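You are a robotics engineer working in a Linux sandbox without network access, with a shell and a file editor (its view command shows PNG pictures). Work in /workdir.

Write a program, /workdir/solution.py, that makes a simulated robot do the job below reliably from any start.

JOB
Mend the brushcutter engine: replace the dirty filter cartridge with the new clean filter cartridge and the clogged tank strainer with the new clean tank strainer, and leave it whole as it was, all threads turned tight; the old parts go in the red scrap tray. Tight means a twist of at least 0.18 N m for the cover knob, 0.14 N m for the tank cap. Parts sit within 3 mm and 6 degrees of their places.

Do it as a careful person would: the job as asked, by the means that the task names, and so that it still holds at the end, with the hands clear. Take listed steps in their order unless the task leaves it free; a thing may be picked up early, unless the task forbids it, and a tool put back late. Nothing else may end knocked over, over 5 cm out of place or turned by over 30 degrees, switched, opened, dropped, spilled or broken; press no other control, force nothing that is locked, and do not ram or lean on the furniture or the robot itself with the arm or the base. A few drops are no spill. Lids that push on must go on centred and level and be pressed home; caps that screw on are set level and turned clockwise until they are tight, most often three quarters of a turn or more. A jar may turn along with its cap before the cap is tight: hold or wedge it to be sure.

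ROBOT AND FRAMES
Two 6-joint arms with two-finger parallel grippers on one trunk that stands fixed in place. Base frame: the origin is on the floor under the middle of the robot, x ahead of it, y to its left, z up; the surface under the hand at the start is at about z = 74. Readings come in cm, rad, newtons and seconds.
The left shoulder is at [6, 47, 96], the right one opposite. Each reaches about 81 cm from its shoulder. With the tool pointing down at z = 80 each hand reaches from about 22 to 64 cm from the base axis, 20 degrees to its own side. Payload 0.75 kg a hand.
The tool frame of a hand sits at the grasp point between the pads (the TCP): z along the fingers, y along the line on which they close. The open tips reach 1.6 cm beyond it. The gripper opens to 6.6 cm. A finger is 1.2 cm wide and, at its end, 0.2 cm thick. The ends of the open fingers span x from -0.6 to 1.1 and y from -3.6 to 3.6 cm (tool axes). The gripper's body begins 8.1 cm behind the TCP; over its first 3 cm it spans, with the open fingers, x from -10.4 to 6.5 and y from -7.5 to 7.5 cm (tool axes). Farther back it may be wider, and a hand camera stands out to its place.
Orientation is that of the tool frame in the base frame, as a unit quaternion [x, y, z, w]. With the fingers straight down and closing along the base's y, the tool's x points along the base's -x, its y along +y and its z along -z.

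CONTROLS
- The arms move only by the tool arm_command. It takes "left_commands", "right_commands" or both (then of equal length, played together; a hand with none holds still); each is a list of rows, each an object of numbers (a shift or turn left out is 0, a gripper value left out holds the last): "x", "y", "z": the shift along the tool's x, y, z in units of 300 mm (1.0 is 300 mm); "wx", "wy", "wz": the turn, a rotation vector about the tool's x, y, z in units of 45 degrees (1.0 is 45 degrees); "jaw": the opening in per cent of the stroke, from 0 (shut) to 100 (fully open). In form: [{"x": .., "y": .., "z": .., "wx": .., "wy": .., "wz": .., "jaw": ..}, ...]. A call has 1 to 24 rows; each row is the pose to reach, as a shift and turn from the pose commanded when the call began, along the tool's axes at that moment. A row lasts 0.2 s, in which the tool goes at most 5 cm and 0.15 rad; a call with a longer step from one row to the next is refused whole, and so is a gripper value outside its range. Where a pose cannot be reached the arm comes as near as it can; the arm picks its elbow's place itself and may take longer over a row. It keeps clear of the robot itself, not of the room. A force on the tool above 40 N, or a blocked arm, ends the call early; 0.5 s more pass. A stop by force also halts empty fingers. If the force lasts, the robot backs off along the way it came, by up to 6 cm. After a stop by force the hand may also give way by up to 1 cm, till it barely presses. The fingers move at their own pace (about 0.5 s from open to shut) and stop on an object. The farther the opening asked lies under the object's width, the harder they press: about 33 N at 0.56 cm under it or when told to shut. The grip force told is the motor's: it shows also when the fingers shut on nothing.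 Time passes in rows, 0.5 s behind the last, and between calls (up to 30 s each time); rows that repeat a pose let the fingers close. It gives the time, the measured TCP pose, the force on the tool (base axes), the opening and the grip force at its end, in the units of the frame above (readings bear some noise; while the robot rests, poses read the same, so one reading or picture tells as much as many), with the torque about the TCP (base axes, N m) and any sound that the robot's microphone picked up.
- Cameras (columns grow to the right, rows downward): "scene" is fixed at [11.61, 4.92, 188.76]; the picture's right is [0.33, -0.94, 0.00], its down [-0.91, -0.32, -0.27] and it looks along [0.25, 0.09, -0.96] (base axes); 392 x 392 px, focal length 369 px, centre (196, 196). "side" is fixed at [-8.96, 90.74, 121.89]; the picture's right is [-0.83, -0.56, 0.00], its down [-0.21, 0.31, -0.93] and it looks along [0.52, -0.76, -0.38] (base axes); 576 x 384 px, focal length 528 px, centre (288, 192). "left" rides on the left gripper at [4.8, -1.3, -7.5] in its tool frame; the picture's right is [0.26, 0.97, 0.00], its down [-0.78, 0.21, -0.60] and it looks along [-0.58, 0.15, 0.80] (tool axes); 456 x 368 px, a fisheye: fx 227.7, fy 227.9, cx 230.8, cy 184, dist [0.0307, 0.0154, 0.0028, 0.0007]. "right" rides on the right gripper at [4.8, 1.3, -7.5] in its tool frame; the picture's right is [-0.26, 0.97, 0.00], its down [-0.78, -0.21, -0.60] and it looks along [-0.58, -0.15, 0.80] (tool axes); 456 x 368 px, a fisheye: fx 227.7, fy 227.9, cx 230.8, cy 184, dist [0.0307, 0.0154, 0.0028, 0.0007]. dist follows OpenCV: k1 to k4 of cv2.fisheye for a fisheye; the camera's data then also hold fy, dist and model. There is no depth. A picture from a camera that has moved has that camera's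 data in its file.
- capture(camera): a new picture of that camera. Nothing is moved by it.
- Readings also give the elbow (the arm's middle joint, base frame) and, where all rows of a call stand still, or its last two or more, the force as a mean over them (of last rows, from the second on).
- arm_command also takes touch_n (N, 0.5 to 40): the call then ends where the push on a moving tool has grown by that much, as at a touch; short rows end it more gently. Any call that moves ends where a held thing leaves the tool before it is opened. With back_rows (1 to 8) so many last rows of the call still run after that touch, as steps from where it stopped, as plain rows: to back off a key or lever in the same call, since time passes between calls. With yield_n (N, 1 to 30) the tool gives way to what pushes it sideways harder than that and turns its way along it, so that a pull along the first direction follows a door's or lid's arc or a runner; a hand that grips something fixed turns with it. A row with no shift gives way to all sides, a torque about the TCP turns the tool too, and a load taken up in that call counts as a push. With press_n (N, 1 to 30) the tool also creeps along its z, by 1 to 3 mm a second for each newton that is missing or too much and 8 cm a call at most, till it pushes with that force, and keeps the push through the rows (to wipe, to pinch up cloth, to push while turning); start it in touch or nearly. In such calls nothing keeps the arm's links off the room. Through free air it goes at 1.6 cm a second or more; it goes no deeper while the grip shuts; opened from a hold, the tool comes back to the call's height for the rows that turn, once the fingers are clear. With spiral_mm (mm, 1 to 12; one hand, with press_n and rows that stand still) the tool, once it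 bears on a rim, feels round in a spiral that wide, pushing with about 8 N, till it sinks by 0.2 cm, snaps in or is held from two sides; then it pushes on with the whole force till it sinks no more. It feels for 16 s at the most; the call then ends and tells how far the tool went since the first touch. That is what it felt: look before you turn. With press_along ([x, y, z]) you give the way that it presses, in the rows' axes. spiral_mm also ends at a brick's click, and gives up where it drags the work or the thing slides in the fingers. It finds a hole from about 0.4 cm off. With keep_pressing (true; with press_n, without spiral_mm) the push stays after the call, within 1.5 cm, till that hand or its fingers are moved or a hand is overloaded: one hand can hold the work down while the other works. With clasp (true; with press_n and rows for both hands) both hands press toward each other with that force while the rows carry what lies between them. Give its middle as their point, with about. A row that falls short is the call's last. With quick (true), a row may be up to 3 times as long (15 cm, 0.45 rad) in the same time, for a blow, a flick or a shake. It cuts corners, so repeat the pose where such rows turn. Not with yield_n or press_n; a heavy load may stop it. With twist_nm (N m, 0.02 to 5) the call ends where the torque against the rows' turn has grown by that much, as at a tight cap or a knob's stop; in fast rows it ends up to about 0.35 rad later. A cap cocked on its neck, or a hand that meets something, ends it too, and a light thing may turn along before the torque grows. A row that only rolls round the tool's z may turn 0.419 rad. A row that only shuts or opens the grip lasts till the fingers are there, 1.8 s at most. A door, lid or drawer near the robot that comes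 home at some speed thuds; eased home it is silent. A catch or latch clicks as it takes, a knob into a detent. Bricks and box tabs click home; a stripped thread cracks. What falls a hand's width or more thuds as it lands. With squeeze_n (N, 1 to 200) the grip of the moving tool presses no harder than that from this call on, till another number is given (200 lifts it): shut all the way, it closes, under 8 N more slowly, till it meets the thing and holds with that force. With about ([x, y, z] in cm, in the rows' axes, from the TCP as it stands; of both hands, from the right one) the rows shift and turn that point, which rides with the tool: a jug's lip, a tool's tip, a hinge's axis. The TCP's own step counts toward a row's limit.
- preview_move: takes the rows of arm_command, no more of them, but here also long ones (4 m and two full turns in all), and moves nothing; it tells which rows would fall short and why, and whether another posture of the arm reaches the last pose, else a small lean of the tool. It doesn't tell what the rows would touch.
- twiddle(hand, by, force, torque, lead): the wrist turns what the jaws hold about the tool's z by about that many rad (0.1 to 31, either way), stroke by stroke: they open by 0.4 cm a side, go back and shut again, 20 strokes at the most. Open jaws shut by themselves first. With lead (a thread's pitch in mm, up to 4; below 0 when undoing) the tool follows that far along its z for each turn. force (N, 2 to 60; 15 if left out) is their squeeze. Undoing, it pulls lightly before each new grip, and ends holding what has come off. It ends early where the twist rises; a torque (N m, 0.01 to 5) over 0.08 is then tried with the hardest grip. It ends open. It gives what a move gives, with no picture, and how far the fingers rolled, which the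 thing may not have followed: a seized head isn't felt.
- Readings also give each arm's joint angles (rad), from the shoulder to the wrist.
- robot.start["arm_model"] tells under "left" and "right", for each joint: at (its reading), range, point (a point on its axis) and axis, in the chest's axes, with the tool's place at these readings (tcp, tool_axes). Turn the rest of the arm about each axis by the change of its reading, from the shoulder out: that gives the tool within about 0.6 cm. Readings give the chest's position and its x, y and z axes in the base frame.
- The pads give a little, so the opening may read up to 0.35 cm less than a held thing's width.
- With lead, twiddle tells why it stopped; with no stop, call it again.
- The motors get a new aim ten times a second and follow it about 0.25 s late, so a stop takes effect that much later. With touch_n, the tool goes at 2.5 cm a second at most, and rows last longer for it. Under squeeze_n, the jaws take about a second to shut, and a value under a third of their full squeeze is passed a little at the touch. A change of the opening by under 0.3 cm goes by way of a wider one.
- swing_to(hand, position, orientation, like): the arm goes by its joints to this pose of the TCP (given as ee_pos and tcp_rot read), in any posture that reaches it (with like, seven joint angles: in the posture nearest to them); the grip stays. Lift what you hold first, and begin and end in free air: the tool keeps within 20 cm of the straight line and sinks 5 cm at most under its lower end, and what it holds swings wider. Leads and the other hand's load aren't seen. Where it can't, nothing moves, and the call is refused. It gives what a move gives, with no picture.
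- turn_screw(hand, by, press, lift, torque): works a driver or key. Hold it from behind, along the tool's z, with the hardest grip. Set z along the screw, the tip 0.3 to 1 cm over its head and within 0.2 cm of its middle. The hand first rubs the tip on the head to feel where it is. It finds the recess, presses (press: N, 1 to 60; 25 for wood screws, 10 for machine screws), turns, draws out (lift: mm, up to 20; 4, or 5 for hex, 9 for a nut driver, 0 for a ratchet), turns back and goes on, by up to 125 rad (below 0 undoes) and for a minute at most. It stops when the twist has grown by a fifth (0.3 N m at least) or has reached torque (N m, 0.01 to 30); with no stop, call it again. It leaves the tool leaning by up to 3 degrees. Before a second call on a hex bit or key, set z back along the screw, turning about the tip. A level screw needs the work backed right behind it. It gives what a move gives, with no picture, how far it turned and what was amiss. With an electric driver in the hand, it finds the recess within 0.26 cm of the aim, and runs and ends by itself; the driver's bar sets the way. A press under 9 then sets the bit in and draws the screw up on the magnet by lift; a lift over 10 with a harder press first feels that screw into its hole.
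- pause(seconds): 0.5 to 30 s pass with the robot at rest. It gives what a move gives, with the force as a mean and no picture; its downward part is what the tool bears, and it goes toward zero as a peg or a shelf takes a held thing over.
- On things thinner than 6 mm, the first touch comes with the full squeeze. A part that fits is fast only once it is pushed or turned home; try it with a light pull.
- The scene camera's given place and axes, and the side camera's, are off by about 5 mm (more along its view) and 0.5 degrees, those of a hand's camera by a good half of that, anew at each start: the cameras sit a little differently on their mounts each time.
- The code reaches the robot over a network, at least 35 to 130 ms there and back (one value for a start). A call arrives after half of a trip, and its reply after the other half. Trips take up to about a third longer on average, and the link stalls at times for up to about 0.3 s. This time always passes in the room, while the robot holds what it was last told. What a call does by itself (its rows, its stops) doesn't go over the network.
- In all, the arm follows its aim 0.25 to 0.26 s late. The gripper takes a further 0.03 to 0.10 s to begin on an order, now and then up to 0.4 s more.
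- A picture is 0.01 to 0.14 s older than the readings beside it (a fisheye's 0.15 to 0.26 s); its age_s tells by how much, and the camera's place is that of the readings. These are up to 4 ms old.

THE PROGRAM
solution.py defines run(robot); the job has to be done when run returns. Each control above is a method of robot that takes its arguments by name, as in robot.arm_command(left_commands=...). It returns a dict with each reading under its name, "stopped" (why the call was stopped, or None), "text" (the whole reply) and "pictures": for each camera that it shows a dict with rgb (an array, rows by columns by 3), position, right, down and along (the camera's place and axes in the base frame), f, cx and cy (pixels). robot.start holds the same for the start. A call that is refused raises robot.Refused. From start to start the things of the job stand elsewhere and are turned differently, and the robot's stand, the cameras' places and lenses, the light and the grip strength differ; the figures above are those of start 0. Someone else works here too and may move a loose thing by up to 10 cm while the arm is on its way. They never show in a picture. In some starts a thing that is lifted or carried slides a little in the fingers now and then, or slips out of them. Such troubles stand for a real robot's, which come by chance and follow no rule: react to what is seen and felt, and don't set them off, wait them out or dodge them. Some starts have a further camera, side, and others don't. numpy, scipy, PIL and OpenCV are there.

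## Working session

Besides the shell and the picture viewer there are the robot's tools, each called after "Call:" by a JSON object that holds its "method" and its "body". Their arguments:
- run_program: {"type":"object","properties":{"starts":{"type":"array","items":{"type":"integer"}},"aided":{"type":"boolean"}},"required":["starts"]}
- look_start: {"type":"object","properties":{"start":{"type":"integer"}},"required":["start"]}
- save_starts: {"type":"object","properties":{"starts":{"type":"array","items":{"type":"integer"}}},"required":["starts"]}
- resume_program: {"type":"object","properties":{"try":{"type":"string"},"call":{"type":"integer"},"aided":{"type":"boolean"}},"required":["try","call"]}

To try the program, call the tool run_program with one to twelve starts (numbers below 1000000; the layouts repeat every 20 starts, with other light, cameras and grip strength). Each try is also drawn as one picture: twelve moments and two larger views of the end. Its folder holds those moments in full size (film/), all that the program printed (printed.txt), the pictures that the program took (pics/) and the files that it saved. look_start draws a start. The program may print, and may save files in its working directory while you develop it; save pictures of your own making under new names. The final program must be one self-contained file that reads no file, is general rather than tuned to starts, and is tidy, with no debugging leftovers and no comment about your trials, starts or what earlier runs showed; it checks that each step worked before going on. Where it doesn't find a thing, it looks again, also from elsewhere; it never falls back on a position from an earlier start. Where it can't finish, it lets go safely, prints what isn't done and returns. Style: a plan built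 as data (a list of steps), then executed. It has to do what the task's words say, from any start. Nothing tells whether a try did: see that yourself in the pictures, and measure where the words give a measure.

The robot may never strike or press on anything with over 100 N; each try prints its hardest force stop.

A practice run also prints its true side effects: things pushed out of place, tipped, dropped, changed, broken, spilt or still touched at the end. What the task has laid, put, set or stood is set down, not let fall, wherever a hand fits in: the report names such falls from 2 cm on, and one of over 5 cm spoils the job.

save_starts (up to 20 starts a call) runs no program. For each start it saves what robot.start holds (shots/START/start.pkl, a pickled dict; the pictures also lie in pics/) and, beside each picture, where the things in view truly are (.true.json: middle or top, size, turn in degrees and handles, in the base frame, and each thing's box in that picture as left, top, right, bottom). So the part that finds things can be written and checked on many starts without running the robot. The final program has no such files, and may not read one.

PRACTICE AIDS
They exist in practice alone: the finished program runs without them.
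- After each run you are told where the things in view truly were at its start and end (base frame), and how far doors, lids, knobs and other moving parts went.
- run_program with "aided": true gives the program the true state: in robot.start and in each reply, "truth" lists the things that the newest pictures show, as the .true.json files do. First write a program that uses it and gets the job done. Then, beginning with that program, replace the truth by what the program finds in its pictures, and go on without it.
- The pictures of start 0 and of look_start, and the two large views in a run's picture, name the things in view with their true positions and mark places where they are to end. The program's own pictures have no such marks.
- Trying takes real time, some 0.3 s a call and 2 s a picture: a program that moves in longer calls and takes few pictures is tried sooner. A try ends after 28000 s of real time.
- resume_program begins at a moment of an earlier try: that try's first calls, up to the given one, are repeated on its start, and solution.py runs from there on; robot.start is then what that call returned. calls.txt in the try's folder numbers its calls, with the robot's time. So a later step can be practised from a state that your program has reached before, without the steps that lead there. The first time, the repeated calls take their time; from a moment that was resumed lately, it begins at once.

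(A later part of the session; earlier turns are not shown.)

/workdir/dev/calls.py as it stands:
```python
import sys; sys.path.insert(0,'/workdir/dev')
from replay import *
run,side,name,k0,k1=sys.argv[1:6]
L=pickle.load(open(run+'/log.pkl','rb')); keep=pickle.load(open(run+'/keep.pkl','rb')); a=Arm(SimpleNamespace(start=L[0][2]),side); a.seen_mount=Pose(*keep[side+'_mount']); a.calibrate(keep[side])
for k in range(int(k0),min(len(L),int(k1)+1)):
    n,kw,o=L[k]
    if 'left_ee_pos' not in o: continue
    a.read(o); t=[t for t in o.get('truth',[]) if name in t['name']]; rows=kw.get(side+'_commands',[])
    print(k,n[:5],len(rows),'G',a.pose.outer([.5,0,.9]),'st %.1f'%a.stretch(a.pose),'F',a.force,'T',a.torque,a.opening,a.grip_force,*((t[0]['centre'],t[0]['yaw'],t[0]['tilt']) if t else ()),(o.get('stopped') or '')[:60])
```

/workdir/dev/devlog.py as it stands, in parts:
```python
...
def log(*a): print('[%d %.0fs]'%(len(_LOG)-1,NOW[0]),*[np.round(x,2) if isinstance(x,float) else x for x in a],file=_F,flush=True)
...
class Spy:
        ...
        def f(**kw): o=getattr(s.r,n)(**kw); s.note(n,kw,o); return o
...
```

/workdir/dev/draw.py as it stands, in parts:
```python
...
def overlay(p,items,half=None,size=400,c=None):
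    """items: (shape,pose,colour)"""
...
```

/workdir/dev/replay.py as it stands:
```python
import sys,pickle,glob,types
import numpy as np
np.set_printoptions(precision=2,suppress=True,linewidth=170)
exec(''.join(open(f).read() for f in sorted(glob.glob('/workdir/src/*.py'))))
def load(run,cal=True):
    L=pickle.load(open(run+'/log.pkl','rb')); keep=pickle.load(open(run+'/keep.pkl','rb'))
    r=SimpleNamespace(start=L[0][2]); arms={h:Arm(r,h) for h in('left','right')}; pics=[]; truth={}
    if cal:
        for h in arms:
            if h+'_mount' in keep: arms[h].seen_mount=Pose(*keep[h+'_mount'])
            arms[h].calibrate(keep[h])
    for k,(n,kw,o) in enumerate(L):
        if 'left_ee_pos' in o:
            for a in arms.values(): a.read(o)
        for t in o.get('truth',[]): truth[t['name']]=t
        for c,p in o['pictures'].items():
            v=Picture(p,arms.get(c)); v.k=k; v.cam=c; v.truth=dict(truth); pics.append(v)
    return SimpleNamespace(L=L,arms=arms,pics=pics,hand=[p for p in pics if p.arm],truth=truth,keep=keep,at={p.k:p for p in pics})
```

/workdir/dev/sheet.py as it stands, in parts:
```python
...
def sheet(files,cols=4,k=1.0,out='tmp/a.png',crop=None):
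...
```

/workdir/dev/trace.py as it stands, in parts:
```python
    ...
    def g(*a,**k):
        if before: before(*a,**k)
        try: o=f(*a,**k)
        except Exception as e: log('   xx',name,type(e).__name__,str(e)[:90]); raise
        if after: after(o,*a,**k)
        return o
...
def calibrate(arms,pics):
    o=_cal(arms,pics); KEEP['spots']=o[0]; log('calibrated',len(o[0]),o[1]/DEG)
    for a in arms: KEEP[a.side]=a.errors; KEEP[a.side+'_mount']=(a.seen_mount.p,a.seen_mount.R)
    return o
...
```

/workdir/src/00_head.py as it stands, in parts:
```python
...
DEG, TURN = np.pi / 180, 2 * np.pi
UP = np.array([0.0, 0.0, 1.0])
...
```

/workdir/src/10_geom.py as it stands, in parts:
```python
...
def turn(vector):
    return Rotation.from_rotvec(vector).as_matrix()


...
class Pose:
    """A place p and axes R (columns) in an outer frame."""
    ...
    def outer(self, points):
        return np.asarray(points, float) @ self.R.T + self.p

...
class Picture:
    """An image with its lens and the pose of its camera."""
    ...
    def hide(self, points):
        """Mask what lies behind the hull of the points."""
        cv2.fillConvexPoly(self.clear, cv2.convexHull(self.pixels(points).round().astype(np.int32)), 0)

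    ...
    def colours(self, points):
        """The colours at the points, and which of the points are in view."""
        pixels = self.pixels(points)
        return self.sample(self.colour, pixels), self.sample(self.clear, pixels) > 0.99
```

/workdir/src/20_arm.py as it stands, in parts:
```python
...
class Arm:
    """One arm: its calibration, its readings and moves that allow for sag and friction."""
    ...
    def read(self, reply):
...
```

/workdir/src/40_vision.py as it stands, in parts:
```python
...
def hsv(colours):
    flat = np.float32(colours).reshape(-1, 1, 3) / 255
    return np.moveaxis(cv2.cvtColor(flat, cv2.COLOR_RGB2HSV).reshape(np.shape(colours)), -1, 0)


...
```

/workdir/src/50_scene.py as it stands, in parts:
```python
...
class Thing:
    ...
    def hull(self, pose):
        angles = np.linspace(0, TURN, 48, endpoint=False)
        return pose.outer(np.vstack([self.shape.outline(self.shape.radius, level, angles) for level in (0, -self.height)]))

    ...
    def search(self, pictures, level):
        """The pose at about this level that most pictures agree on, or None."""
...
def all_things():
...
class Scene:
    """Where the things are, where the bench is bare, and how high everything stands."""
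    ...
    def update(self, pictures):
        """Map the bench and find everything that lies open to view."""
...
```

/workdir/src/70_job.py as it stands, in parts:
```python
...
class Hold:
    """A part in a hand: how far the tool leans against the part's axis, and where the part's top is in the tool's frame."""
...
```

```bash
cd /workdir && for s in 100 102 105 108 109 110 113 114 115 117 119; do echo "== $s"; grep -v "  at " runs/010_start$s/dev.txt | grep -B3 "xx " | grep -v "Resisted\|torque grew" | awk '/xx /{k=$0; sub(/^\[[^]]*\]/,"",k); c[k]++; if(c[k]<=1){printf "%s", buf; print}; buf=""; next} /^--/{buf=""; next} {buf=buf $0 "\n"}' | cut -c1-160; done
```

```text
== 100
[594 971s]  leg clogged strainer right lean 0 sw 20+-0 -> -60+-0 in the scrap tray [ 42.57 -17.65  78.6 ]
[599 983s]   saw clogged strainer [22.89 -5.28 78.23] err [-0.41  0.22  0.03] score 0.84 tilt 0
[608 992s]   approach [22.91 -4.78 78.93] off [ 0.02 -0.11  2.32] deg [-0.  -0.1  0.4] F [-0.3 -0.7  0.4]
[609 995s]    xx pinch Failed the fingers missed the clogged strainer
== 102
[552 812s]   saw cover knob [47.77 -4.05 91.59] err [-0.33  0.05 -0.11] score 0.43 tilt 0
[553 814s]   pinch 3.26 23.1 top in tool [0.34 0.05 0.63] F [-4.5 -2.2 -0.5]
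[554 819s]   stroke -120 undone 838 F [-3.8 -5.1  0. ] tw 0.03 3.23
[558 824s]    xx locate Failed the cover knob isn't where it was expected
== 105
[526 759s]   lower True [45.01  0.43 93.21] F [ 2.  -3.5 13.2]
[527 762s]   RUB (0.45,) [45.25  0.25 93.04] F [ 5.  -8.1  5.4]
[528 763s]   lower True [45.29  0.26 92.99] F [ 0.2 -3.1 11.9]
[528 763s]    xx set_down Failed the cover knob doesn't go down
[927 1382s]   approach [40.39 21.57 89.36] off [ 0.01 -0.02 -0.06] deg [ 0.   0.2 -0.2] F [0.3 0.1 2.4]
[927 1382s]   set down to 85.76
[938 1390s]   lower True [40.41 21.48 85.83] F [-3.1  3.1 15.5]
[945 1399s]    xx locate Failed the clean strainer isn't where it was expected
[1079 1584s]   saw clean strainer [40.62 21.4  83.69] err [ 0.62 -0.4  -1.31] score 0.42 tilt 0
[1083 1588s]   saw clean strainer [40.72 21.43 83.53] err [ 0.72 -0.37 -1.47] score 0.42 tilt 0
[1086 1592s]   approach [40.95 21.18 84.39] off [-0.07  0.05 -0.05] deg [ 0.1  0.3 -0. ] F [-1.8  1.6  1.6]
[1087 1594s]    xx pinch Failed the fingers missed the clean strainer
== 108
[311 460s]   saw cover knob [41.23 54.98 75.75] err [ 0.33 -0.02 -0.05] score 0.7 tilt 0
[311 460s] STEP take off filter cover ([46.0, 11.5, 83.1], -63.0, 0)
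[311 460s]  leg filter cover right lean 40 sw 0+-0 -> -10+-0 on the bench [ 39.  -27.   80.1]
[316 470s]    xx locate Failed the filter cover isn't where it was expected
[686 1025s]   approach [ 57.78 -16.71  77.67] off [0.16 0.01 0.33] deg [ 0.3 -0.3 -0.1] F [-3.4 -1.4  8.3]
[686 1025s]   set down to 77.07
[687 1026s]   lower True [ 58.05 -16.66  77.91] F [-5.  -3.1 10.1]
[687 1026s]    xx set_down Failed the dirty cartridge doesn't go down
[759 1141s]   approach [ 59.26 -17.66  78.51] off [-0.04 -0.02  0.02] deg [-0.1 -0.2  0.1] F [-2.4 -0.7  2.5]
[759 1141s]   set down to 77.91
[763 1145s]   lower True [ 59.4  -17.48  77.8 ] F [-4.6 -1.6  6.7]
[767 1148s]    xx locate Failed the dirty cartridge isn't where it was expected
[883 1316s]   approach [50.15  1.89 89.  ] off [-0.08  0.04 -0.04] deg [0.  0.1 0.2] F [0.9 1.  0.3]
[883 1316s]   set down to 87.5
[889 1321s]   lower True [50.23  1.9  87.47] F [-5.  -4.5  6.9]
[893 1324s]    xx locate Failed the clean cartridge isn't where it was expected
== 109
[379 551s]   lower True [30.42  0.91 77.08] F [-1.5  4.9 10.1]
[386 558s]   saw clean cartridge [31.02  0.97 77.42] err [ 0.02 -0.23  0.02] score 0.91 tilt 0
[386 558s]  leg clean cartridge right lean 30 sw -10+-0 -> -10+-0 on the engine [49.5  -3.97 87.5 ]
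[391 569s]    xx locate Failed the clean cartridge isn't where it was expected
[900 1312s]   approach [45.67 15.81 89.46] off [-0.02 -0.06  0.19] deg [-0.2 -0.3  0.1] F [ 1.  -1.   1.4]
[900 1312s]   set down to 85.86
[911 1321s]   lower True [45.6  15.74 85.87] F [1.1 0.8 6.1]
[918 1328s]    xx locate Failed the clean strainer isn't where it was expected
== 110
[270 424s]   lift True [42.39 -2.56 88.35] F [ 2.   2.  -2.8]
[276 432s]   hold [ 0.45 -0.09 -0.13] lean 15.0 err [-0.36 -0.18 -0.05] tilt 0.1 0 None
[282 441s]   hold [ 0.44 -0.08 -0.13] lean 15.0 err [-0.42 -0.4   0.04] tilt 0.4 1 None
[282 441s]    xx locate Failed the scrap tray isn't where it was expected
[817 1230s]   approach [39.33 16.69 89.43] off [ 0.07 -0.05  0.02] deg [-0.1 -0.1  0.1] F [ 0.4 -0.2  0.3]
[817 1230s]   set down to 85.83
[828 1239s]   lower True [39.38 16.67 85.85] F [-2.3  2.1  5.9]
[835 1246s]    xx locate Failed the clean strainer isn't where it was expected
== 113
[300 472s]   approach [45.32 -4.26 89.15] off [-0.07  0.03 -0.01] deg [0.3 0.  0. ] F [-0.2 -0.2  2. ]
[300 472s]   set down to 87.65
[307 478s]   lower True [45.31 -4.31 87.53] F [-3.6  2.9  8.4]
[312 484s]    xx locate Failed the clean cartridge isn't where it was expected
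[823 1233s]   approach [48.23 15.72 89.41] off [-0.03  0.04 -0.07] deg [ 0.1  0.3 -0.1] F [0.  0.8 1. ]
[823 1233s]   set down to 85.81
[835 1242s]   lower True [48.34 15.72 85.81] F [-3.3  3.1 10.1]
[842 1250s]    xx locate Failed the clean strainer isn't where it was expected
== 114
[462 666s]   RUB (0.45,) [49.25 -1.21 93.22] F [-4.1 -4.4  8.7]
[463 667s]   lower True [49.36 -1.13 92.94] F [1.9 3.  9.8]
[464 668s]    !! {'heard': 'thud'}
[467 671s]    xx locate Failed the cover knob isn't where it was expected
== 115
[395 582s]   approach [47.33 -1.99 89.09] off [-0.01 -0.06 -0.03] deg [ 0.3  0.1 -0.1] F [ 0.6 -1.2  1.2]
[395 582s]   set down to 87.59
[402 587s]   lower True [47.37 -2.1  87.5 ] F [-5.   3.  11.5]
[407 592s]    xx locate Failed the clean cartridge isn't where it was expected
[925 1351s]   approach [48.   18.09 89.45] off [-0.02 -0.07 -0.01] deg [-0.2  0.  -0.3] F [ 1.2 -0.4  1.2]
[925 1351s]   set down to 85.85
[936 1360s]   lower True [48.05 18.1  85.89] F [-1.4  1.7  7.1]
[943 1367s]    xx locate Failed the clean strainer isn't where it was expected
== 117
[372 544s]   saw dirty cartridge [ 54.89 -14.27  77.9 ] err [-0.21 -0.17  0.1 ] score 0.95 tilt 0
[372 544s] STEP fit clean cartridge ([49.5, 10.8, 83.1], -103.0, 0)
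[372 544s]  leg clean cartridge left lean 35 sw -20+-0 -> 50+-0 on the engine [47.04  1.03 87.5 ]
[376 552s]    xx locate Failed the clean cartridge isn't where it was expected
== 119
[614 1000s]   approach [39.31 16.75 89.5 ] off [-0.01  0.07 -0.04] deg [-0.2 -0.1  0. ] F [ 0.7 -1.2  2.4]
[614 1000s]   set down to 85.9
[626 1010s]   lower True [39.33 16.69 85.85] F [-1.1  1.2 14.3]
[633 1017s]    xx locate Failed the clean strainer isn't where it was expected
```

```bash
cd /workdir && cat dev/sheet.py dev/draw.py && ls runs/010_start105 runs/010_start105/pics | head -20 && du -sh runs/010_start105 && df -h /workdir | tail -1 && free -g | head -2
```

```text
import sys,glob,cv2,numpy as np,os
def sheet(files,cols=4,k=1.0,out='tmp/a.png',crop=None):
    ims=[]
    for f in files:
        im=cv2.imread(f) if isinstance(f,str) else f
        if crop: im=im[crop[1]:crop[3],crop[0]:crop[2]]
        im=cv2.resize(im,None,fx=k,fy=k,interpolation=cv2.INTER_CUBIC if k>1 else cv2.INTER_AREA)
        if isinstance(f,str): cv2.putText(im,os.path.basename(f)[:-4],(5,15),0,0.5,(0,255,255),1)
        ims.append(im)
    H=max(i.shape[0] for i in ims); W=max(i.shape[1] for i in ims)
    cols=min(cols,len(ims)); rows=-(-len(ims)//cols); S=np.zeros((rows*H,cols*W,3),np.uint8)
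    for n,i in enumerate(ims): S[n//cols*H:n//cols*H+i.shape[0],n%cols*W:n%cols*W+i.shape[1]]=i
    cv2.imwrite(out,S)
if __name__=='__main__':
    sheet(sys.argv[3:],int(sys.argv[1]),float(sys.argv[2]))
import cv2,numpy as np
def overlay(p,items,half=None,size=400,c=None):
    """items: (shape,pose,colour)"""
    px=np.vstack([p.pixels(po.outer(s.points)) for s,po,_ in items]); 
    if c is None: c=(px.max(0)+px.min(0))/2
    half=half or max(20,np.ptp(px,axis=0).max()*0.7); k=size/2/half
    M=np.array([[k,0,size/2-k*c[0]],[0,k,size/2-k*c[1]]])
    im=cv2.warpAffine(p.rgb[...,::-1].copy(),M,(size,size),flags=cv2.INTER_CUBIC); im=(255*(im/255)**0.75).astype(np.uint8)
    for s,po,col in items:
        for u in p.pixels(po.outer(s.points[s.visible(po.inner(p.pose.p))])):
            cv2.circle(im,tuple(np.round((M@np.r_[u,1])*16).astype(int).tolist()),16,col,-1,cv2.LINE_AA,4)
    cv2.putText(im,'%s %s %.2f'%(getattr(p,'k',''),getattr(p,'cam',''),getattr(items[0][1],'score',0)),(4,14),0,0.5,(0,255,255),1)
    return im
runs/010_start105:
calls.txt
dev.txt
film
film.png
keep.pkl
log.pkl
pics
printed.txt
solution.py

runs/010_start105/pics:
000_left.json
000_left.png
000_right.json
000_right.png
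000_scene.json
000_scene.png
000_side.json
000_side.png
159M	runs/010_start105
/dev/vda        252G  4.0G   78G   5% /
               total        used        free      shared  buff/cache   available
Mem:               3           0           3           0           0           3
```

```bash
cd /workdir && mkdir -p data && cat > dev/mkdata.py <<'EOF'
"""Collect the close looks of runs into data/<run>.pkl"""
import sys,re,os; sys.path.insert(0,'/workdir/dev')
from replay import *
TN={'cover knob':'cover knob','tank cap':'tank cap','clean cartridge':'clean filter cartridge','dirty cartridge':'dirty filter cartridge','clean strainer':'clean tank strainer','clogged strainer':'clogged tank strainer','scrap tray':'red scrap tray','filter cover':'filter cover'}
def top(truth,n):
    t=truth.get(TN.get(n))
    if t: return np.r_[t['centre'][:2],t['foot_top_z'][1]],t['yaw'],t['tilt']
    e=truth.get('brushcutter engine')
    if e and n in Scene.SEATS: return Pose([*e['centre'][:2],84.1 if n=='air box' else 83.7],turn(e['yaw']*DEG*UP)).outer(Scene.SEATS[n]),0,e['tilt']
vec=lambda s:np.array(s.split(),float)
for run in sys.argv[1:]:
    L=pickle.load(open(run+'/log.pkl','rb')); keep=pickle.load(open(run+'/keep.pkl','rb')); truth={}; TT={}; last={}
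    for k,(n,kw,o) in enumerate(L):
        for t in o.get('truth',[]): truth[t['name']]=t
        if 'left_ee_pos' in o: rd={a:b for a,b in o.items() if a.startswith(('left_','right_'))}
        if n=='capture': TT[k]=dict(truth); last[k]=rd
    items=[]; part=None; hold=None; off=np.zeros(3)
    for l in open(run+'/dev.txt'):
        m=re.match(r'\[(\d+) ',l)
        if not m: continue
        k=int(m[1])
        if m:=re.search(r' leg (\w+ \w+) ',l): part=m[1]
        if m:=re.search(r'hold \[(.*?)\] lean (\S+)',l): hold=(k,part,vec(m[1]),float(m[2])*DEG); items.append(dict(k=k,kind='hold',name=part,hold=hold[1:],true=top(TT[k],part),off=off))
        m=re.search(r'saw (\w+ \w+) \[(.*?)\] err \[(.*?)\]',l); f=re.search(r'xx locate Failed the (\w+ \w+) ',l)
        if (m or f) and k in TT:
            name=(m or f)[1]
            if m and abs(vec(m[3])).max()<1 and name not in('scrap tray',): off=vec(m[3])*(1,1,0)
            items.append(dict(k=k,kind='saw' if m else 'miss',name=name,hold=hold[1:] if hold and hold[0]==k else None,true=top(TT[k],name),off=off,seen=vec(m[2]) if m else None))
    start={a:b for a,b in L[0][2].items()}
    pickle.dump(dict(start=start,keep=keep,items=items,pics={k:(L[k][1]['camera'],L[k][2]['pictures'][L[k][1]['camera']],last[k],TT[k]) for k in TT}),open('data/%s.pkl'%os.path.basename(run),'wb'))
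EOF
cat > dev/data.py <<'EOF'
import sys; sys.path.insert(0,'/workdir/dev')
from replay import *
from sheet import sheet
from draw import overlay
cv2.setNumThreads(1)
TH={t.name:t for t in all_things()}
class Data:
    def __init__(s,name):
        s.name=name=str(name); f=glob.glob('/workdir/data/*%s.pkl'%name); d=pickle.load(open(sorted(f)[-1],'rb')); s.__dict__.update(d)
        s.arms={h:Arm(SimpleNamespace(start=s.start),h) for h in('left','right')}
        for h,a in s.arms.items(): a.seen_mount=Pose(*s.keep[h+'_mount']); a.calibrate(s.keep[h])
    def pic(s,k,hold=None):
        cam,p,rd,truth=s.pics[k]; a=s.arms[cam]; a.read(rd); v=Picture(p,a); v.k='%s:%d'%(s.name[-3:],k); v.cam=cam[0]; v.truth=truth
        if hold: v.hide(TH[hold[0]].hull(v.tool*Hold(a,TH[hold[0]],hold[2],hold[1]).pose))
        return v
    def guess(s,it): return Pose(it['true'][0]+it['off'],turn(it['true'][1]*DEG*UP))
ALL=sorted(f[14:-4] for f in glob.glob('/workdir/data/*.pkl'))
EOF
python3 dev/mkdata.py runs/010_start* && cat > tmp/v.py <<'EOF'
import sys; sys.path.insert(0,'dev')
from data import *
ims=[]
for n,k in [(105,945),(109,918),(110,835),(113,842),(115,943),(119,633),(118,918),(108,893),(113,312),(115,407),(102,558),(118,562),(108,316),(109,391),(108,767)]:
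    d=Data(n); it=[i for i in d.items if i['k']==k and i['kind']!='hold'][0]; p=d.pic(k); g=d.guess(it); t=TH[it['name']]
    c,seen=p.colours(g.outer(t.shape.face)); print(n,k,it['name'],seen.mean(),np.median(c[seen],0),hsv(np.median(c[seen],0)) if seen.any() else '')
    im=overlay(p,[(t.shape,g,(0,255,0))],size=300,half=90); im0=overlay(p,[(SimpleNamespace(points=t.shape.points,visible=lambda e:np.arange(len(t.shape.points))%9==0),g,(0,255,0))],size=300,half=90); ims.append(im0)
sheet(ims,5)
EOF
python3 tmp/v.py
```

```text
105 945 clean strainer 1.0 [242.4  249.26 254.26] [205.27   0.05   1.  ]
109 918 clean strainer 1.0 [255.   254.88 254.68] [36.67  0.    1.  ]
110 835 clean strainer 1.0 [251.82 247.19 251.04] [310.22   0.02   0.99]
113 842 clean strainer 1.0 [255.   254.27 247.27] [54.34  0.03  1.  ]
115 943 clean strainer 1.0 [247.5  253.28 254.68] [191.69   0.03   1.  ]
119 633 clean strainer 1.0 [254.95 255.   254.94] [113.23   0.     1.  ]
118 918 clean strainer 1.0 [253.09 242.54 234.15] [26.6   0.07  0.99]
108 893 clean cartridge 1.0 [254.96 233.98 189.72] [40.7   0.26  1.  ]
113 312 clean cartridge 1.0 [254.87 219.22 165.32] [36.11  0.35  1.  ]
115 407 clean cartridge 1.0 [254.93 212.52 173.13] [28.89  0.32  1.  ]
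102 558 cover knob 1.0 [63.78 63.   60.33] [46.42  0.05  0.25]
118 562 cover knob 1.0 [63.08 61.21 57.93] [38.2   0.08  0.25]
108 316 filter cover 1.0 [254.56 206.77 206.43] [0.42 0.19 1.  ]
109 391 clean cartridge 1.0 [249.84 142.46  76.73] [22.78  0.69  0.98]
108 767 dirty cartridge 1.0 [205.07 195.23 188.16] [25.09  0.08  0.8 ]
```

View /workdir/tmp/a.png

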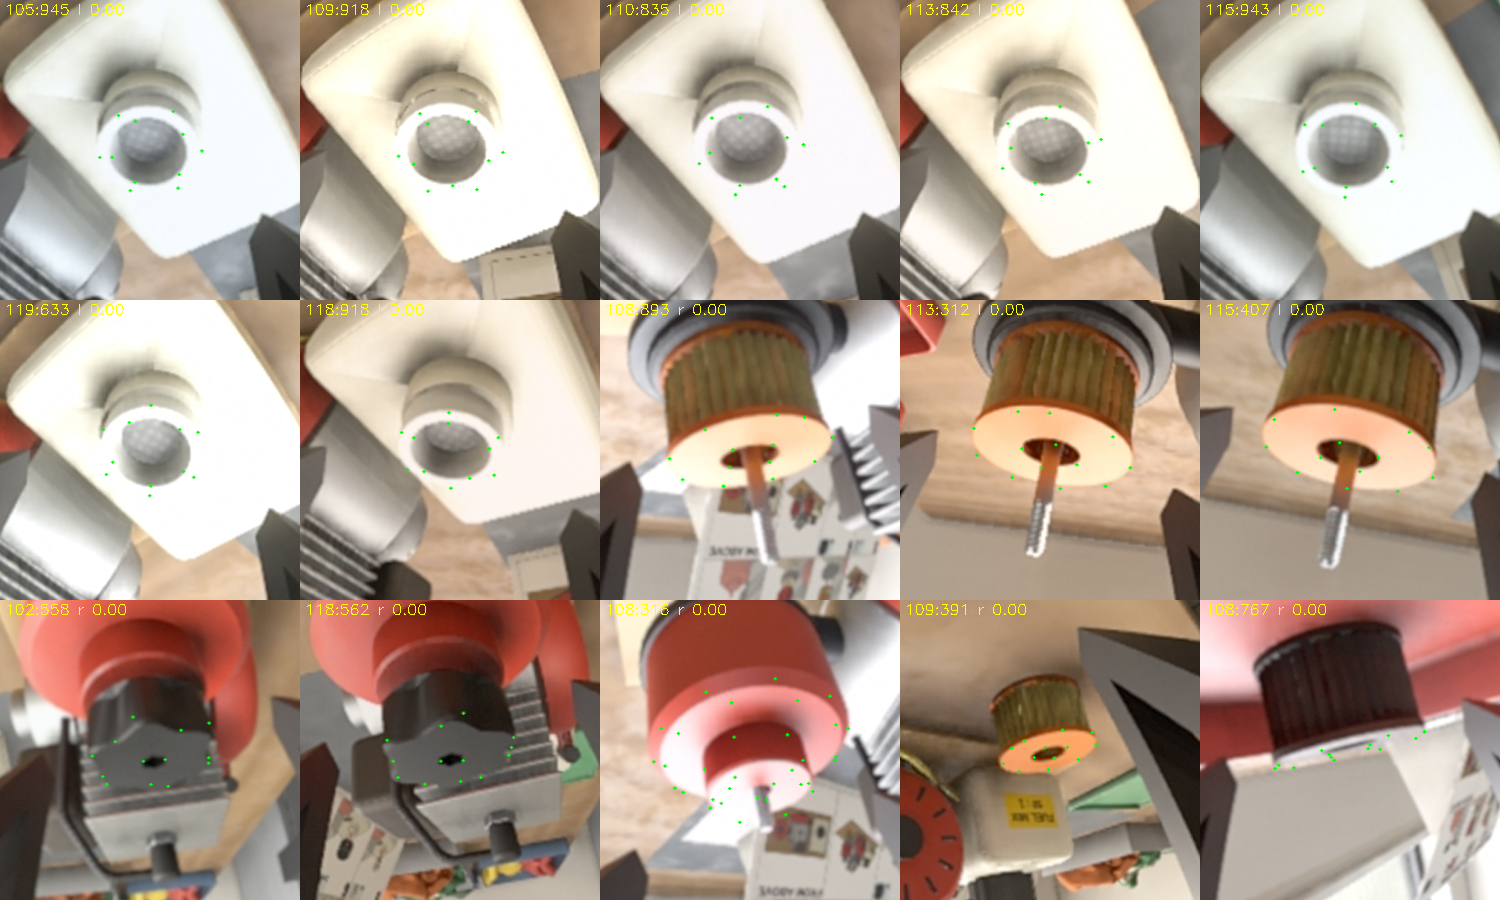

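```bash
cd /workdir && grep -A32 "STEP fit cover knob" runs/010_start114/dev.txt | cut -c1-150 | head -26; grep -B14 "STEP fit cover knob" runs/010_start114/dev.txt | cut -c1-150; echo; grep -A22 "STEP fit cover knob" runs/010_start105/dev.txt | cut -c1-150;  grep -h "STEP" runs/010_start{105,117}/dev.txt
```

```text
[431 620s] STEP fit cover knob ([44.0, 7.1, 83.1], -69.0, 0)
[431 620s]  leg cover knob right lean 30 sw 0+-0 -> 0+-40 on the engine [48.39 -1.95 91.4 ]
[436 628s]   saw cover knob [ 61.31 -37.04  76.06] err [0.81 0.26 0.26] score 0.6 tilt 0
[439 632s]   approach [ 61.29 -37.04  76.69] off [-0.19 -0.01 -0.06] deg [ 0.   0.2 -0.1] F [-3.2 -0.8  1.6]
[440 634s]   pinch 3.08 21.8 top in tool [ 0.32 -0.03  0.57] F [-1.8 -0.2  2.5]
[441 636s]   lift True [ 61.36 -36.91  77.65] F [ 5.5  1.7 -4.1]
[444 638s]   hold [0.32 0.01 0.5 ] lean 30.0 err [0.74 0.27 0.24] tilt 0.4 1 None
[448 646s]   hold [0.37 0.02 0.42] lean 30.0 err [0.6  0.23 0.21] tilt 0.2 0 None
[448 646s]   saw filter cover [48.39 -1.94 89.76] err [0.69 0.26 0.16] score 0.72 tilt 0
[451 648s]   hold [0.36 0.01 0.44] lean 30.0 err [0.63 0.23 0.2 ] tilt 0.3 0 None
[454 652s]   approach [48.46 -1.89 93.96] off [0.06 0.04 0.07] deg [ 0.1  0.1 -0.2] F [0.6 0.8 1.7]
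[454 652s]   set down to 92.56
[457 654s]   lower True [48.58 -1.73 93.56] F [-1.2 -0.3  6.7]
[458 658s]   RUB (0.15,) [48.64 -1.72 93.57] F [-5.1 -5.2  4.6]
[459 659s]   lower True [48.79 -1.61 93.52] F [-0.4  1.3 12.1]
[460 662s]   RUB (0.3,) [48.93 -1.44 93.53] F [-5.1 -5.8  7.5]
[461 663s]   lower True [49.   -1.37 93.42] F [-0.7  0.  10.6]
[462 666s]   RUB (0.45,) [49.25 -1.21 93.22] F [-4.1 -4.4  8.7]
[463 667s]   lower True [49.36 -1.13 92.94] F [1.9 3.  9.8]
[464 668s]    !! {'heard': 'thud'}
[467 671s]    xx locate Failed the cover knob isn't where it was expected
[467 671s] RECOVER
[526 740s]   at cover knob on the engine [48.39 -1.94 92.  ] err [-12.61 -20.64  13.8 ]
[526 740s]   at filter cover on the engine [48.39 -1.94 89.76] err [0.69 0.26 0.16]
[526 740s]   at dirty cartridge in the scrap tray [ 42.25 -20.89  78.44] err [1.35 0.51 0.64]
[526 740s]   at clean cartridge on the engine [48.39 -1.94 87.5 ] err [0.59 0.26 0.  ]
[391 574s]   saw filter cover [33.17 -8.83 80.33] err [0.57 0.07 0.23] score 0.71 tilt 0
[394 578s]   approach [33.22 -8.77 81.04] off [0.11 0.11 0.04] deg [-0.   0.1 -0.1] F [-1.2 -1.9  2.2]
[395 580s]   pinch 3.25 22.7 top in tool [ 0.77 -0.04  0.6 ] F [-0.9 -1.6  4.6]
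[396 581s]   lift True [33.2  -8.6  82.02] F [ 0.8  1.4 -3.7]
[402 587s]   hold [0.87 0.06 0.55] lean 25.0 err [0.56 0.11 0.16] tilt 0.6 1 None
[405 592s]   hold [0.82 0.01 0.61] lean 25.0 err [ 0.4  -0.04 -0.39] tilt 7.3 7 None
[405 592s]   saw clean cartridge [48.44 -1.91 87.65] err [0.74 0.29 0.15] score 0.94 tilt 0
[408 595s]   hold [0.94 0.   0.85] lean 25.0 err [0.67 0.34 0.16] tilt 0.6 1 None
[414 603s]   approach [48.79 -1.55 94.77] off [-0.04 -0.03  0.01] deg [0.  0.  0.1] F [-3.3 -2.1 -1.2]
[414 603s]   set down to 90.77
[421 608s]   lower True [48.77 -1.56 92.54] F [-3.3 -2.9  5.6]
[422 612s]   RUB (0.15,) [48.78 -1.54 92.05] F [-8.4 -7.5 -1.2]
[426 615s]   lower True [48.8  -1.55 90.99] F [-6.4 -4.7  8. ]
[431 620s]   saw filter cover [48.39 -1.95 89.76] err [0.69 0.25 0.16] score 0.74 tilt 0
[431 620s] STEP fit cover knob ([44.0, 7.1, 83.1], -69.0, 0)

[488 702s] STEP fit cover knob ([42.8, 11.4, 83.1], -84.0, 0)
[488 702s]  leg cover knob left lean 20 sw 0+-0 -> 0+-50 on the engine [44.04  1.36 91.4 ]
[492 711s]   saw cover knob [47.19 61.01 75.88] err [0.19 0.11 0.08] score 0.63 tilt 0
[495 715s]   approach [47.35 61.07 76.46] off [-0.    0.01 -0.01] deg [-0.  -0.2  0. ] F [-2.9 -0.6  2.5]
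[496 717s]   pinch 3.04 22.2 top in tool [ 0.52 -0.08  0.44] F [-3.4 -1.2  1.3]
[497 718s]   lift True [47.49 61.18 77.42] F [ 1.9  0.4 -4.2]
[500 720s]   hold [0.48 0.07 0.39] lean 20.0 err [0.24 0.03 0.14] tilt 0.0 0 None
[507 734s]   hold [0.74 0.02 0.14] lean 20.0 err [-0.03  0.19  0.03] tilt 0.4 3 None
[507 734s]   saw filter cover [44.06  1.46 89.57] err [ 0.26 -0.04 -0.03] score 0.74 tilt 0
[511 738s]   hold [0.75 0.02 0.12] lean 20.0 err [-0.06  0.17  0.01] tilt 0.3 4 None
[520 749s]   approach [44.47  0.94 93.77] off [-0.07  0.04  0.15] deg [-0.  -0.1  0. ] F [ 1.4 -0.4  2.2]
[520 749s]   set down to 92.37
[522 750s]   lower True [44.47  0.92 93.39] F [0.1 0.  6.5]
[523 754s]   RUB (0.15,) [44.62  0.8  93.41] F [ 3.7 -4.4  5. ]
[524 754s]   lower True [44.7   0.73 93.35] F [ 0.3 -1.6 12.2]
[525 758s]   RUB (0.3,) [44.96  0.5  93.36] F [ 4.8 -7.6  6.3]
[526 759s]   lower True [45.01  0.43 93.21] F [ 2.  -3.5 13.2]
[527 762s]   RUB (0.45,) [45.25  0.25 93.04] F [ 5.  -8.1  5.4]
[528 763s]   lower True [45.29  0.26 92.99] F [ 0.2 -3.1 11.9]
[528 763s]    xx set_down Failed the cover knob doesn't go down
[528 763s] RECOVER
[539 777s]   hold [0.36 0.07 0.36] lean 30.3 err [ 0.66 -0.06 -1.08] tilt 31.4 32 None
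[545 784s]   hold [0.33 0.06 0.41] lean 30.3 err [ 0.43  0.3  -1.18] tilt 29.9 30 None
[0 0s] STEP take off cover knob ([43.7, 11.5, 83.1], -81.0, 0)
[332 496s] STEP take off filter cover ([42.8, 11.4, 83.1], -84.0, 0)
[367 544s] STEP scrap dirty cartridge ([42.8, 11.4, 83.1], -84.0, 0)
[404 594s] STEP fit clean cartridge ([42.8, 11.4, 83.1], -84.0, 0)
[440 640s] STEP fit filter cover ([42.8, 11.4, 83.1], -84.0, 0)
[488 702s] STEP fit cover knob ([42.8, 11.4, 83.1], -84.0, 0)
[620 889s] STEP tighten cover knob ([42.8, 11.4, 83.1], -84.0, 0)
[777 1158s] STEP take off tank cap ([42.0, 11.5, 83.1], -87.0, 0)
[832 1253s] STEP scrap clogged strainer ([42.0, 11.5, 83.1], -87.0, 0)
[899 1346s] STEP fit clean strainer ([42.0, 11.5, 83.1], -87.0, 0)
[0 0s] STEP take off cover knob ([50.7, 11.0, 83.1], -99.0, 0)
[300 450s] STEP take off filter cover ([49.5, 10.8, 83.1], -103.0, 0)
[336 499s] STEP scrap dirty cartridge ([49.5, 10.8, 83.1], -103.0, 0)
[372 544s] STEP fit clean cartridge ([49.5, 10.8, 83.1], -103.0, 0)
[470 678s] STEP fit filter cover ([49.5, 10.8, 83.1], -103.0, 0)
[520 741s] STEP fit cover knob ([49.5, 10.8, 83.1], -103.0, 0)
[554 784s] STEP tighten cover knob ([49.5, 10.8, 83.1], -103.0, 0)
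[740 1080s] STEP take off tank cap ([49.0, 11.0, 83.1], -106.0, 0)
[798 1176s] STEP scrap clogged strainer ([49.0, 11.0, 83.1], -106.0, 0)
[868 1267s] STEP fit clean strainer ([49.0, 11.0, 83.1], -106.0, 0)
[913 1319s] STEP fit tank cap ([49.0, 11.0, 83.1], -106.0, 0)
[953 1366s] STEP tighten tank cap ([49.0, 11.0, 83.1], -106.0, 0)
```

```bash
cd /workdir && grep -v "  at " runs/010_start117/dev.txt | sed -n 3,40p | cut -c1-150; python3 dev/calls.py runs/010_start117 left brushcutter 60 110 | cut -c1-170
```

```text
[56 64s]  leg cover knob left lean 35 sw 0+-40 -> -10+-0 on the bench [37.  27.  75.8]
[59 100s]   saw cover knob [49.08  0.85 91.28] err [-0.12 -0.25 -0.12] score 0.65 tilt 0
[62 104s]   approach [49.07  0.95 91.92] off [-0.02 -0.02 -0.07] deg [-0.1  0.1  0.1] F [-5.6  4.  -0.5]
[63 106s]   pinch 3.12 22.5 top in tool [ 0.39 -0.    0.38] F [-4.1  2.   3.2]
[64 108s]   stroke 80 undone 80 F [-4.6  5.7 -1. ] tw -0.04 3.08
[68 113s]   saw cover knob [48.82  0.99 91.39] err [-0.18 -0.11 -0.01] score 0.52 tilt 0
[71 116s]   approach [48.81  1.09 92.03] off [-0.13 -0.02 -0.02] deg [ 0.3 -0.3 -0.2] F [-6.1  5.4  0.6]
[72 118s]   pinch 3.1 22.4 top in tool [0.49 0.04 0.43] F [-4.6  4.   1.4]
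[73 121s]   stroke 80 undone 159 F [-2.4  3.1 -0.1] tw -0.08 3.1
[77 125s]   saw cover knob [48.58  0.93 91.41] err [-0.12 -0.27  0.01] score 0.51 tilt 0
[80 129s]   approach [48.57  1.04 92.05] off [ 0.13  0.06 -0.  ] deg [ 0.1 -0.2  0. ] F [-5.6  4.8  0. ]
[81 131s]   pinch 3.15 22.2 top in tool [ 0.56 -0.    0.5 ] F [-5.5  3.4  0.8]
[82 134s]   stroke 80 undone 238 F [-1.6  2.7  0.7] tw -0.03 3.09
[86 138s]   saw cover knob [48.48  1.01 91.46] err [-0.12 -0.09 -0.04] score 0.51 tilt 0
[89 142s]   approach [48.48  1.12 92.1 ] off [0.03 0.   0.11] deg [-0.  -0.1  0.1] F [-3.6  3.3  0.1]
[90 143s]   pinch 3.25 22.8 top in tool [0.49 0.02 0.62] F [-5.7  6.3  0.4]
[91 146s]   stroke 80 undone 318 F [-4.9  7.2 -0.6] tw -0.1 3.25
[95 151s]   saw cover knob [48.34  0.94 91.46] err [-0.06 -0.16 -0.04] score 0.5 tilt 0
[98 155s]   approach [48.33  1.04 92.1 ] off [-0.12 -0.09 -0.23] deg [ 0.3  0.4 -0. ] F [-2.7  2.3  0.8]
[99 157s]   pinch 3.3 23.1 top in tool [0.32 0.05 0.34] F [-4.3  3.6  0.6]
[100 160s]   stroke 80 undone 398 F [-3.5  5.1 -1.3] tw -0.04 3.29
[105 165s]   saw cover knob [48.3   0.96 91.47] err [-0.1  -0.14 -0.03] score 0.68 tilt 0
[108 169s]   approach [48.29  1.06 92.11] off [ 0.11 -0.09  0.17] deg [-0.2 -0.5  0.3] F [ 1.  -0.2  2.2]
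[109 171s]   pinch 3.17 21.0 top in tool [0.42 0.01 0.45] F [ 3.1 -3.2  2.7]
[110 173s]   stroke 80 undone 478 F [-1.9  4.6 -1.3] tw -0.01 3.1
[114 178s]   saw cover knob [48.25  0.93 91.51] err [-0.15 -0.17  0.01] score 0.53 tilt 0
[115 180s]   pinch 3.1 22.0 top in tool [0.14 0.07 0.55] F [-5.3  3.8 -0.2]
[116 183s]   stroke 80 undone 558 F [-1.   4.1  0.2] tw -0.09 3.08
[120 187s]   saw cover knob [48.2   0.93 91.49] err [-0.1  -0.17 -0.11] score 0.56 tilt 0
[123 191s]   approach [48.2   1.04 92.14] off [-0.    0.04  0.03] deg [-0.2 -0.   0.2] F [-5.6  5.1 -1. ]
[124 193s]   pinch 3.17 22.0 top in tool [0.47 0.03 0.48] F [-5.3  3.3  0.8]
[125 195s]   stroke 80 undone 638 F [-2.5  5.3  0. ] tw -0.02 3.09
[129 200s]   saw cover knob [48.09  0.91 91.54] err [-0.11 -0.19 -0.06] score 0.57 tilt 0
[132 204s]   approach [48.09  1.02 92.18] off [ 0.03 -0.01  0.04] deg [-0.  -0.2 -0.1] F [-2.9  1.9 -1. ]
[133 206s]   pinch 3.26 22.2 top in tool [0.34 0.04 0.58] F [-3.1  2.4  0. ]
[134 208s]   stroke 80 undone 718 F [-2.2  4.2  0.2] tw -0.06 3.27
[138 213s]   saw cover knob [48.1   0.96 91.58] err [-0.1  -0.14 -0.02] score 0.54 tilt 0
[139 215s]   pinch 3.3 23.2 top in tool [0.31 0.02 0.47] F [-3.3  3.   1.7]
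60 arm_c 6 G [49.2   1.25 91.98] st 56.2 F [-5.2  5.   0. ] T [ 0.06  0.11 -0.05] 6.58 0.1 [50.7, 11.0, 83.1] -99.0 0 
61 arm_c 3 G [49.05  1.06 91.25] st 56.1 F [0.3 1.1 1.3] T [ 0.03  0.11 -0.05] 6.58 0.0 [50.7, 11.0, 83.1] -99.0 0 
62 arm_c 3 G [49.06  0.82 90.83] st 56.2 F [-5.6  4.  -0.5] T [ 0.    0.03 -0.01] 6.58 0.1 [50.7, 11.0, 83.1] -99.0 0 
63 arm_c 1 G [49.09  0.64 90.79] st 56.3 F [-4.1  2.   3.2] T [-0.06 -0.14  0.13] 3.12 22.5 [50.7, 11.0, 83.1] -99.0 0 
64 arm_c 11 G [49.24  1.03 90.83] st 56.0 F [-4.6  5.7 -1. ] T [-0.2  -0.01 -0.05] 3.08 19.9 [50.6, 11.0, 83.1] -99.0 0 
65 arm_c 1 G [49.21  1.01 90.82] st 56.0 F [ 0.1 -0.8 -0.5] T [ 0.04 -0.01  0.  ] 6.58 0.1 [50.6, 11.0, 83.1] -99.0 0 
66 arm_c 7 G [49.17  1.15 91.12] st 56.2 F [-3.8  3.5 -0.3] T [-0.03 -0.07  0.01] 6.58 0.1 [50.6, 11.0, 83.1] -99.0 0 
67 pause 0 G [49.17  1.15 91.12] st 56.2 F [-3.   3.  -0.4] T [-0.03 -0.06  0.06] 6.58 0.1 [50.6, 11.0, 83.1] -99.0 0 
69 arm_c 3 G [48.87  1.46 91.76] st 55.9 F [ 6.6 -6.1  0.2] T [-0.02 -0.1   0.04] 6.58 0.1 [50.6, 11.0, 83.1] -99.0 0 
70 arm_c 3 G [48.82  1.23 91.42] st 55.9 F [ 0.3 -0.4  1.8] T [ 0.08  0.07 -0.05] 6.58 0.1 [50.6, 11.0, 83.1] -99.0 0 
71 arm_c 3 G [48.69  0.97 90.98] st 55.9 F [-6.1  5.4  0.6] T [ 0.02  0.08 -0.07] 6.58 0.0 [50.6, 11.0, 83.1] -99.0 0 
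72 arm_c 1 G [48.79  0.73 90.99] st 56.1 F [-4.6  4.   1.4] T [-0.14  0.05  0.  ] 3.1 22.4 [50.6, 11.0, 83.1] -99.0 0 
73 arm_c 11 G [48.82  1.02 91.06] st 55.8 F [-2.4  3.1 -0.1] T [-0.32  0.04 -0.08] 3.1 22.0 [50.4, 11.0, 83.1] -100.0 0 
74 arm_c 1 G [48.82  0.96 90.97] st 55.8 F [ 2.9 -3.5  0.3] T [0.07 0.05 0.08] 6.6 0.0 [50.4, 11.0, 83.1] -100.0 0 
75 arm_c 7 G [48.74  1.34 91.05] st 55.7 F [-4.5  4.1 -0.2] T [ 0.   -0.1   0.07] 6.6 0.0 [50.4, 11.0, 83.1] -100.0 0 
76 pause 0 G [48.74  1.32 91.06] st 55.7 F [-4.6  3.8  0.2] T [-0.02 -0.09  0.05] 6.6 0.1 [50.4, 11.0, 83.1] -100.0 0 
78 arm_c 3 G [48.48  1.73 91.55] st 55.7 F [ 4.  -2.6 -1.1] T [-0.08 -0.1   0.05] 6.6 0.1 [50.4, 11.0, 83.1] -100.0 0 
79 arm_c 3 G [48.53  1.   91.62] st 55.8 F [-5.8  4.1 -0.6] T [ 0.06  0.   -0.01] 6.6 0.0 [50.4, 11.0, 83.1] -100.0 0 
80 arm_c 3 G [48.71  0.99 91.02] st 55.9 F [-5.6  4.8  0. ] T [-0.03  0.11 -0.01] 6.6 0.0 [50.4, 11.0, 83.1] -100.0 0 
81 arm_c 1 G [48.59  0.65 91.12] st 56.0 F [-5.5  3.4  0.8] T [-0.08  0.07 -0.02] 3.15 22.2 [50.5, 11.0, 83.1] -100.0 0 
82 arm_c 11 G [48.86  0.96 91.2 ] st 55.9 F [-1.6  2.7  0.7] T [-0.25 -0.01 -0.04] 3.09 19.7 [50.4, 11.0, 83.1] -100.0 0 
83 arm_c 1 G [48.94  1.21 91.06] st 56.0 F [-2.6  5.  -0.5] T [-0.08  0.02 -0.03] 6.57 0.0 [50.4, 11.0, 83.1] -100.0 0 
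84 arm_c 7 G [48.65  1.31 90.97] st 55.8 F [-5.8  4.1 -0.5] T [-0.03 -0.11  0.06] 6.57 0.2 [50.4, 11.0, 83.1] -100.0 0 
85 pause 0 G [48.66  1.3  90.98] st 55.8 F [-5.5  4.4 -1.7] T [ 0.   -0.13  0.03] 6.57 0.0 [50.4, 11.0, 83.1] -100.0 0 
87 arm_c 3 G [48.39  1.65 91.64] st 55.6 F [ 6.3 -6.  -0.1] T [-0.02 -0.06  0.04] 6.57 0.1 [50.4, 11.0, 83.1] -100.0 0 
88 arm_c 3 G [48.55  1.23 91.44] st 55.8 F [-5.8  4.6 -1.4] T [ 0.08  0.1  -0.06] 6.57 0.1 [50.4, 11.0, 83.1] -100.0 0 
89 arm_c 3 G [48.52  1.01 91.18] st 55.8 F [-3.6  3.3  0.1] T [ 0.09  0.07 -0.05] 6.57 0.1 [50.4, 11.0, 83.1] -100.0 0 
90 arm_c 1 G [48.47  0.85 91.22] st 55.8 F [-5.7  6.3  0.4] T [ 0.05 -0.16  0.09] 3.25 22.8 [50.4, 11.0, 83.1] -100.0 0 
91 arm_c 11 G [48.44  1.04 91.28] st 55.7 F [-4.9  7.2 -0.6] T [-0.34 -0.01 -0.09] 3.25 22.7 [50.3, 11.0, 83.1] -101.0 0 
92 arm_c 1 G [48.41  1.03 91.27] st 55.8 F [ 1.7 -2.  -0.2] T [0.04 0.   0.02] 6.55 0.1 [50.3, 11.0, 83.1] -101.0 0 
93 arm_c 8 G [48.52  1.28 91.15] st 55.8 F [-6.1  4.6 -0.1] T [-0.02 -0.06  0.03] 6.55 0.2 [50.3, 11.0, 83.1] -101.0 0 
94 pause 0 G [48.53  1.27 91.15] st 55.8 F [-5.8  4.4 -0.6] T [ 0.02 -0.1   0.05] 6.55 0.0 [50.3, 11.0, 83.1] -101.0 0 
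96 arm_c 3 G [48.    1.55 91.64] st 55.5 F [ 6.7 -6.5 -0.3] T [-0.02 -0.04  0.02] 6.55 0.0 [50.3, 11.0, 83.1] -101.0 0 
97 arm_c 3 G [48.44  1.2  91.5 ] st 55.7 F [-5.8  4.4  0. ] T [-0.01  0.06 -0.08] 6.55 0.0 [50.3, 11.0, 83.1] -101.0 0 
98 arm_c 3 G [48.21  0.85 90.85] st 55.8 F [-2.7  2.3  0.8] T [0.05 0.06 0.01] 6.55 0.0 [50.3, 11.0, 83.1] -101.0 0 
99 arm_c 1 G [48.29  0.76 90.9 ] st 55.8 F [-4.3  3.6  0.6] T [-0.08 -0.17  0.11] 3.3 23.1 [50.3, 11.0, 83.1] -100.0 0 
100 arm_c 11 G [48.55  1.01 90.96] st 55.7 F [-3.5  5.1 -1.3] T [-0.29  0.05 -0.05] 3.29 22.3 [50.3, 11.0, 83.1] -101.0 0 
101 arm_c 1 G [48.52  0.99 90.94] st 55.7 F [ 1.3 -0.7  0.1] T [ 0.03 -0.01  0.  ] 6.61 0.0 [50.3, 11.0, 83.1] -101.0 0 
102 arm_c 7 G [48.5   1.21 91.36] st 55.7 F [-5.9  4.2 -0.5] T [-0.03 -0.1   0.05] 6.61 0.0 [50.3, 11.0, 83.1] -101.0 0 
103 pause 0 G [48.5   1.19 91.39] st 55.7 F [-5.3  5.  -0.4] T [-0.02 -0.11  0.05] 6.61 0.1 [50.3, 11.0, 83.1] -101.0 0 
104 pause 0 G [48.51  1.18 91.4 ] st 55.7 F [-4.3  3.7 -0.1] T [-0.01 -0.08  0.03] 6.61 0.0 [50.3, 11.0, 83.1] -101.0 0 
106 arm_c 3 G [48.16  1.44 91.97] st 55.5 F [ 6.2 -6.   0.1] T [ 0.   -0.11  0.05] 6.61 0.0 [50.3, 11.0, 83.1] -101.0 0 
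107 arm_c 3 G [48.47  1.19 91.63] st 55.7 F [-5.4  5.1 -0.6] T [ 0.03  0.11 -0.06] 6.61 0.1 [50.3, 11.0, 83.1] -101.0 0 
108 arm_c 3 G [48.42  0.86 91.25] st 55.7 F [ 1.  -0.2  2.2] T [ 0.09  0.04 -0.05] 6.61 0.0 [50.3, 11.0, 83.1] -101.0 0 
109 arm_c 1 G [48.29  0.76 91.06] st 55.6 F [ 3.1 -3.2  2.7] T [ 0.14  0.03 -0.03] 3.17 21.0 [50.3, 11.0, 83.1] -100.0 0 
110 arm_c 11 G [48.51  1.03 91.1 ] st 55.6 F [-1.9  4.6 -1.3] T [-0.23  0.05 -0.02] 3.1 19.5 [50.2, 11.0, 83.1] -101.0 0 
```

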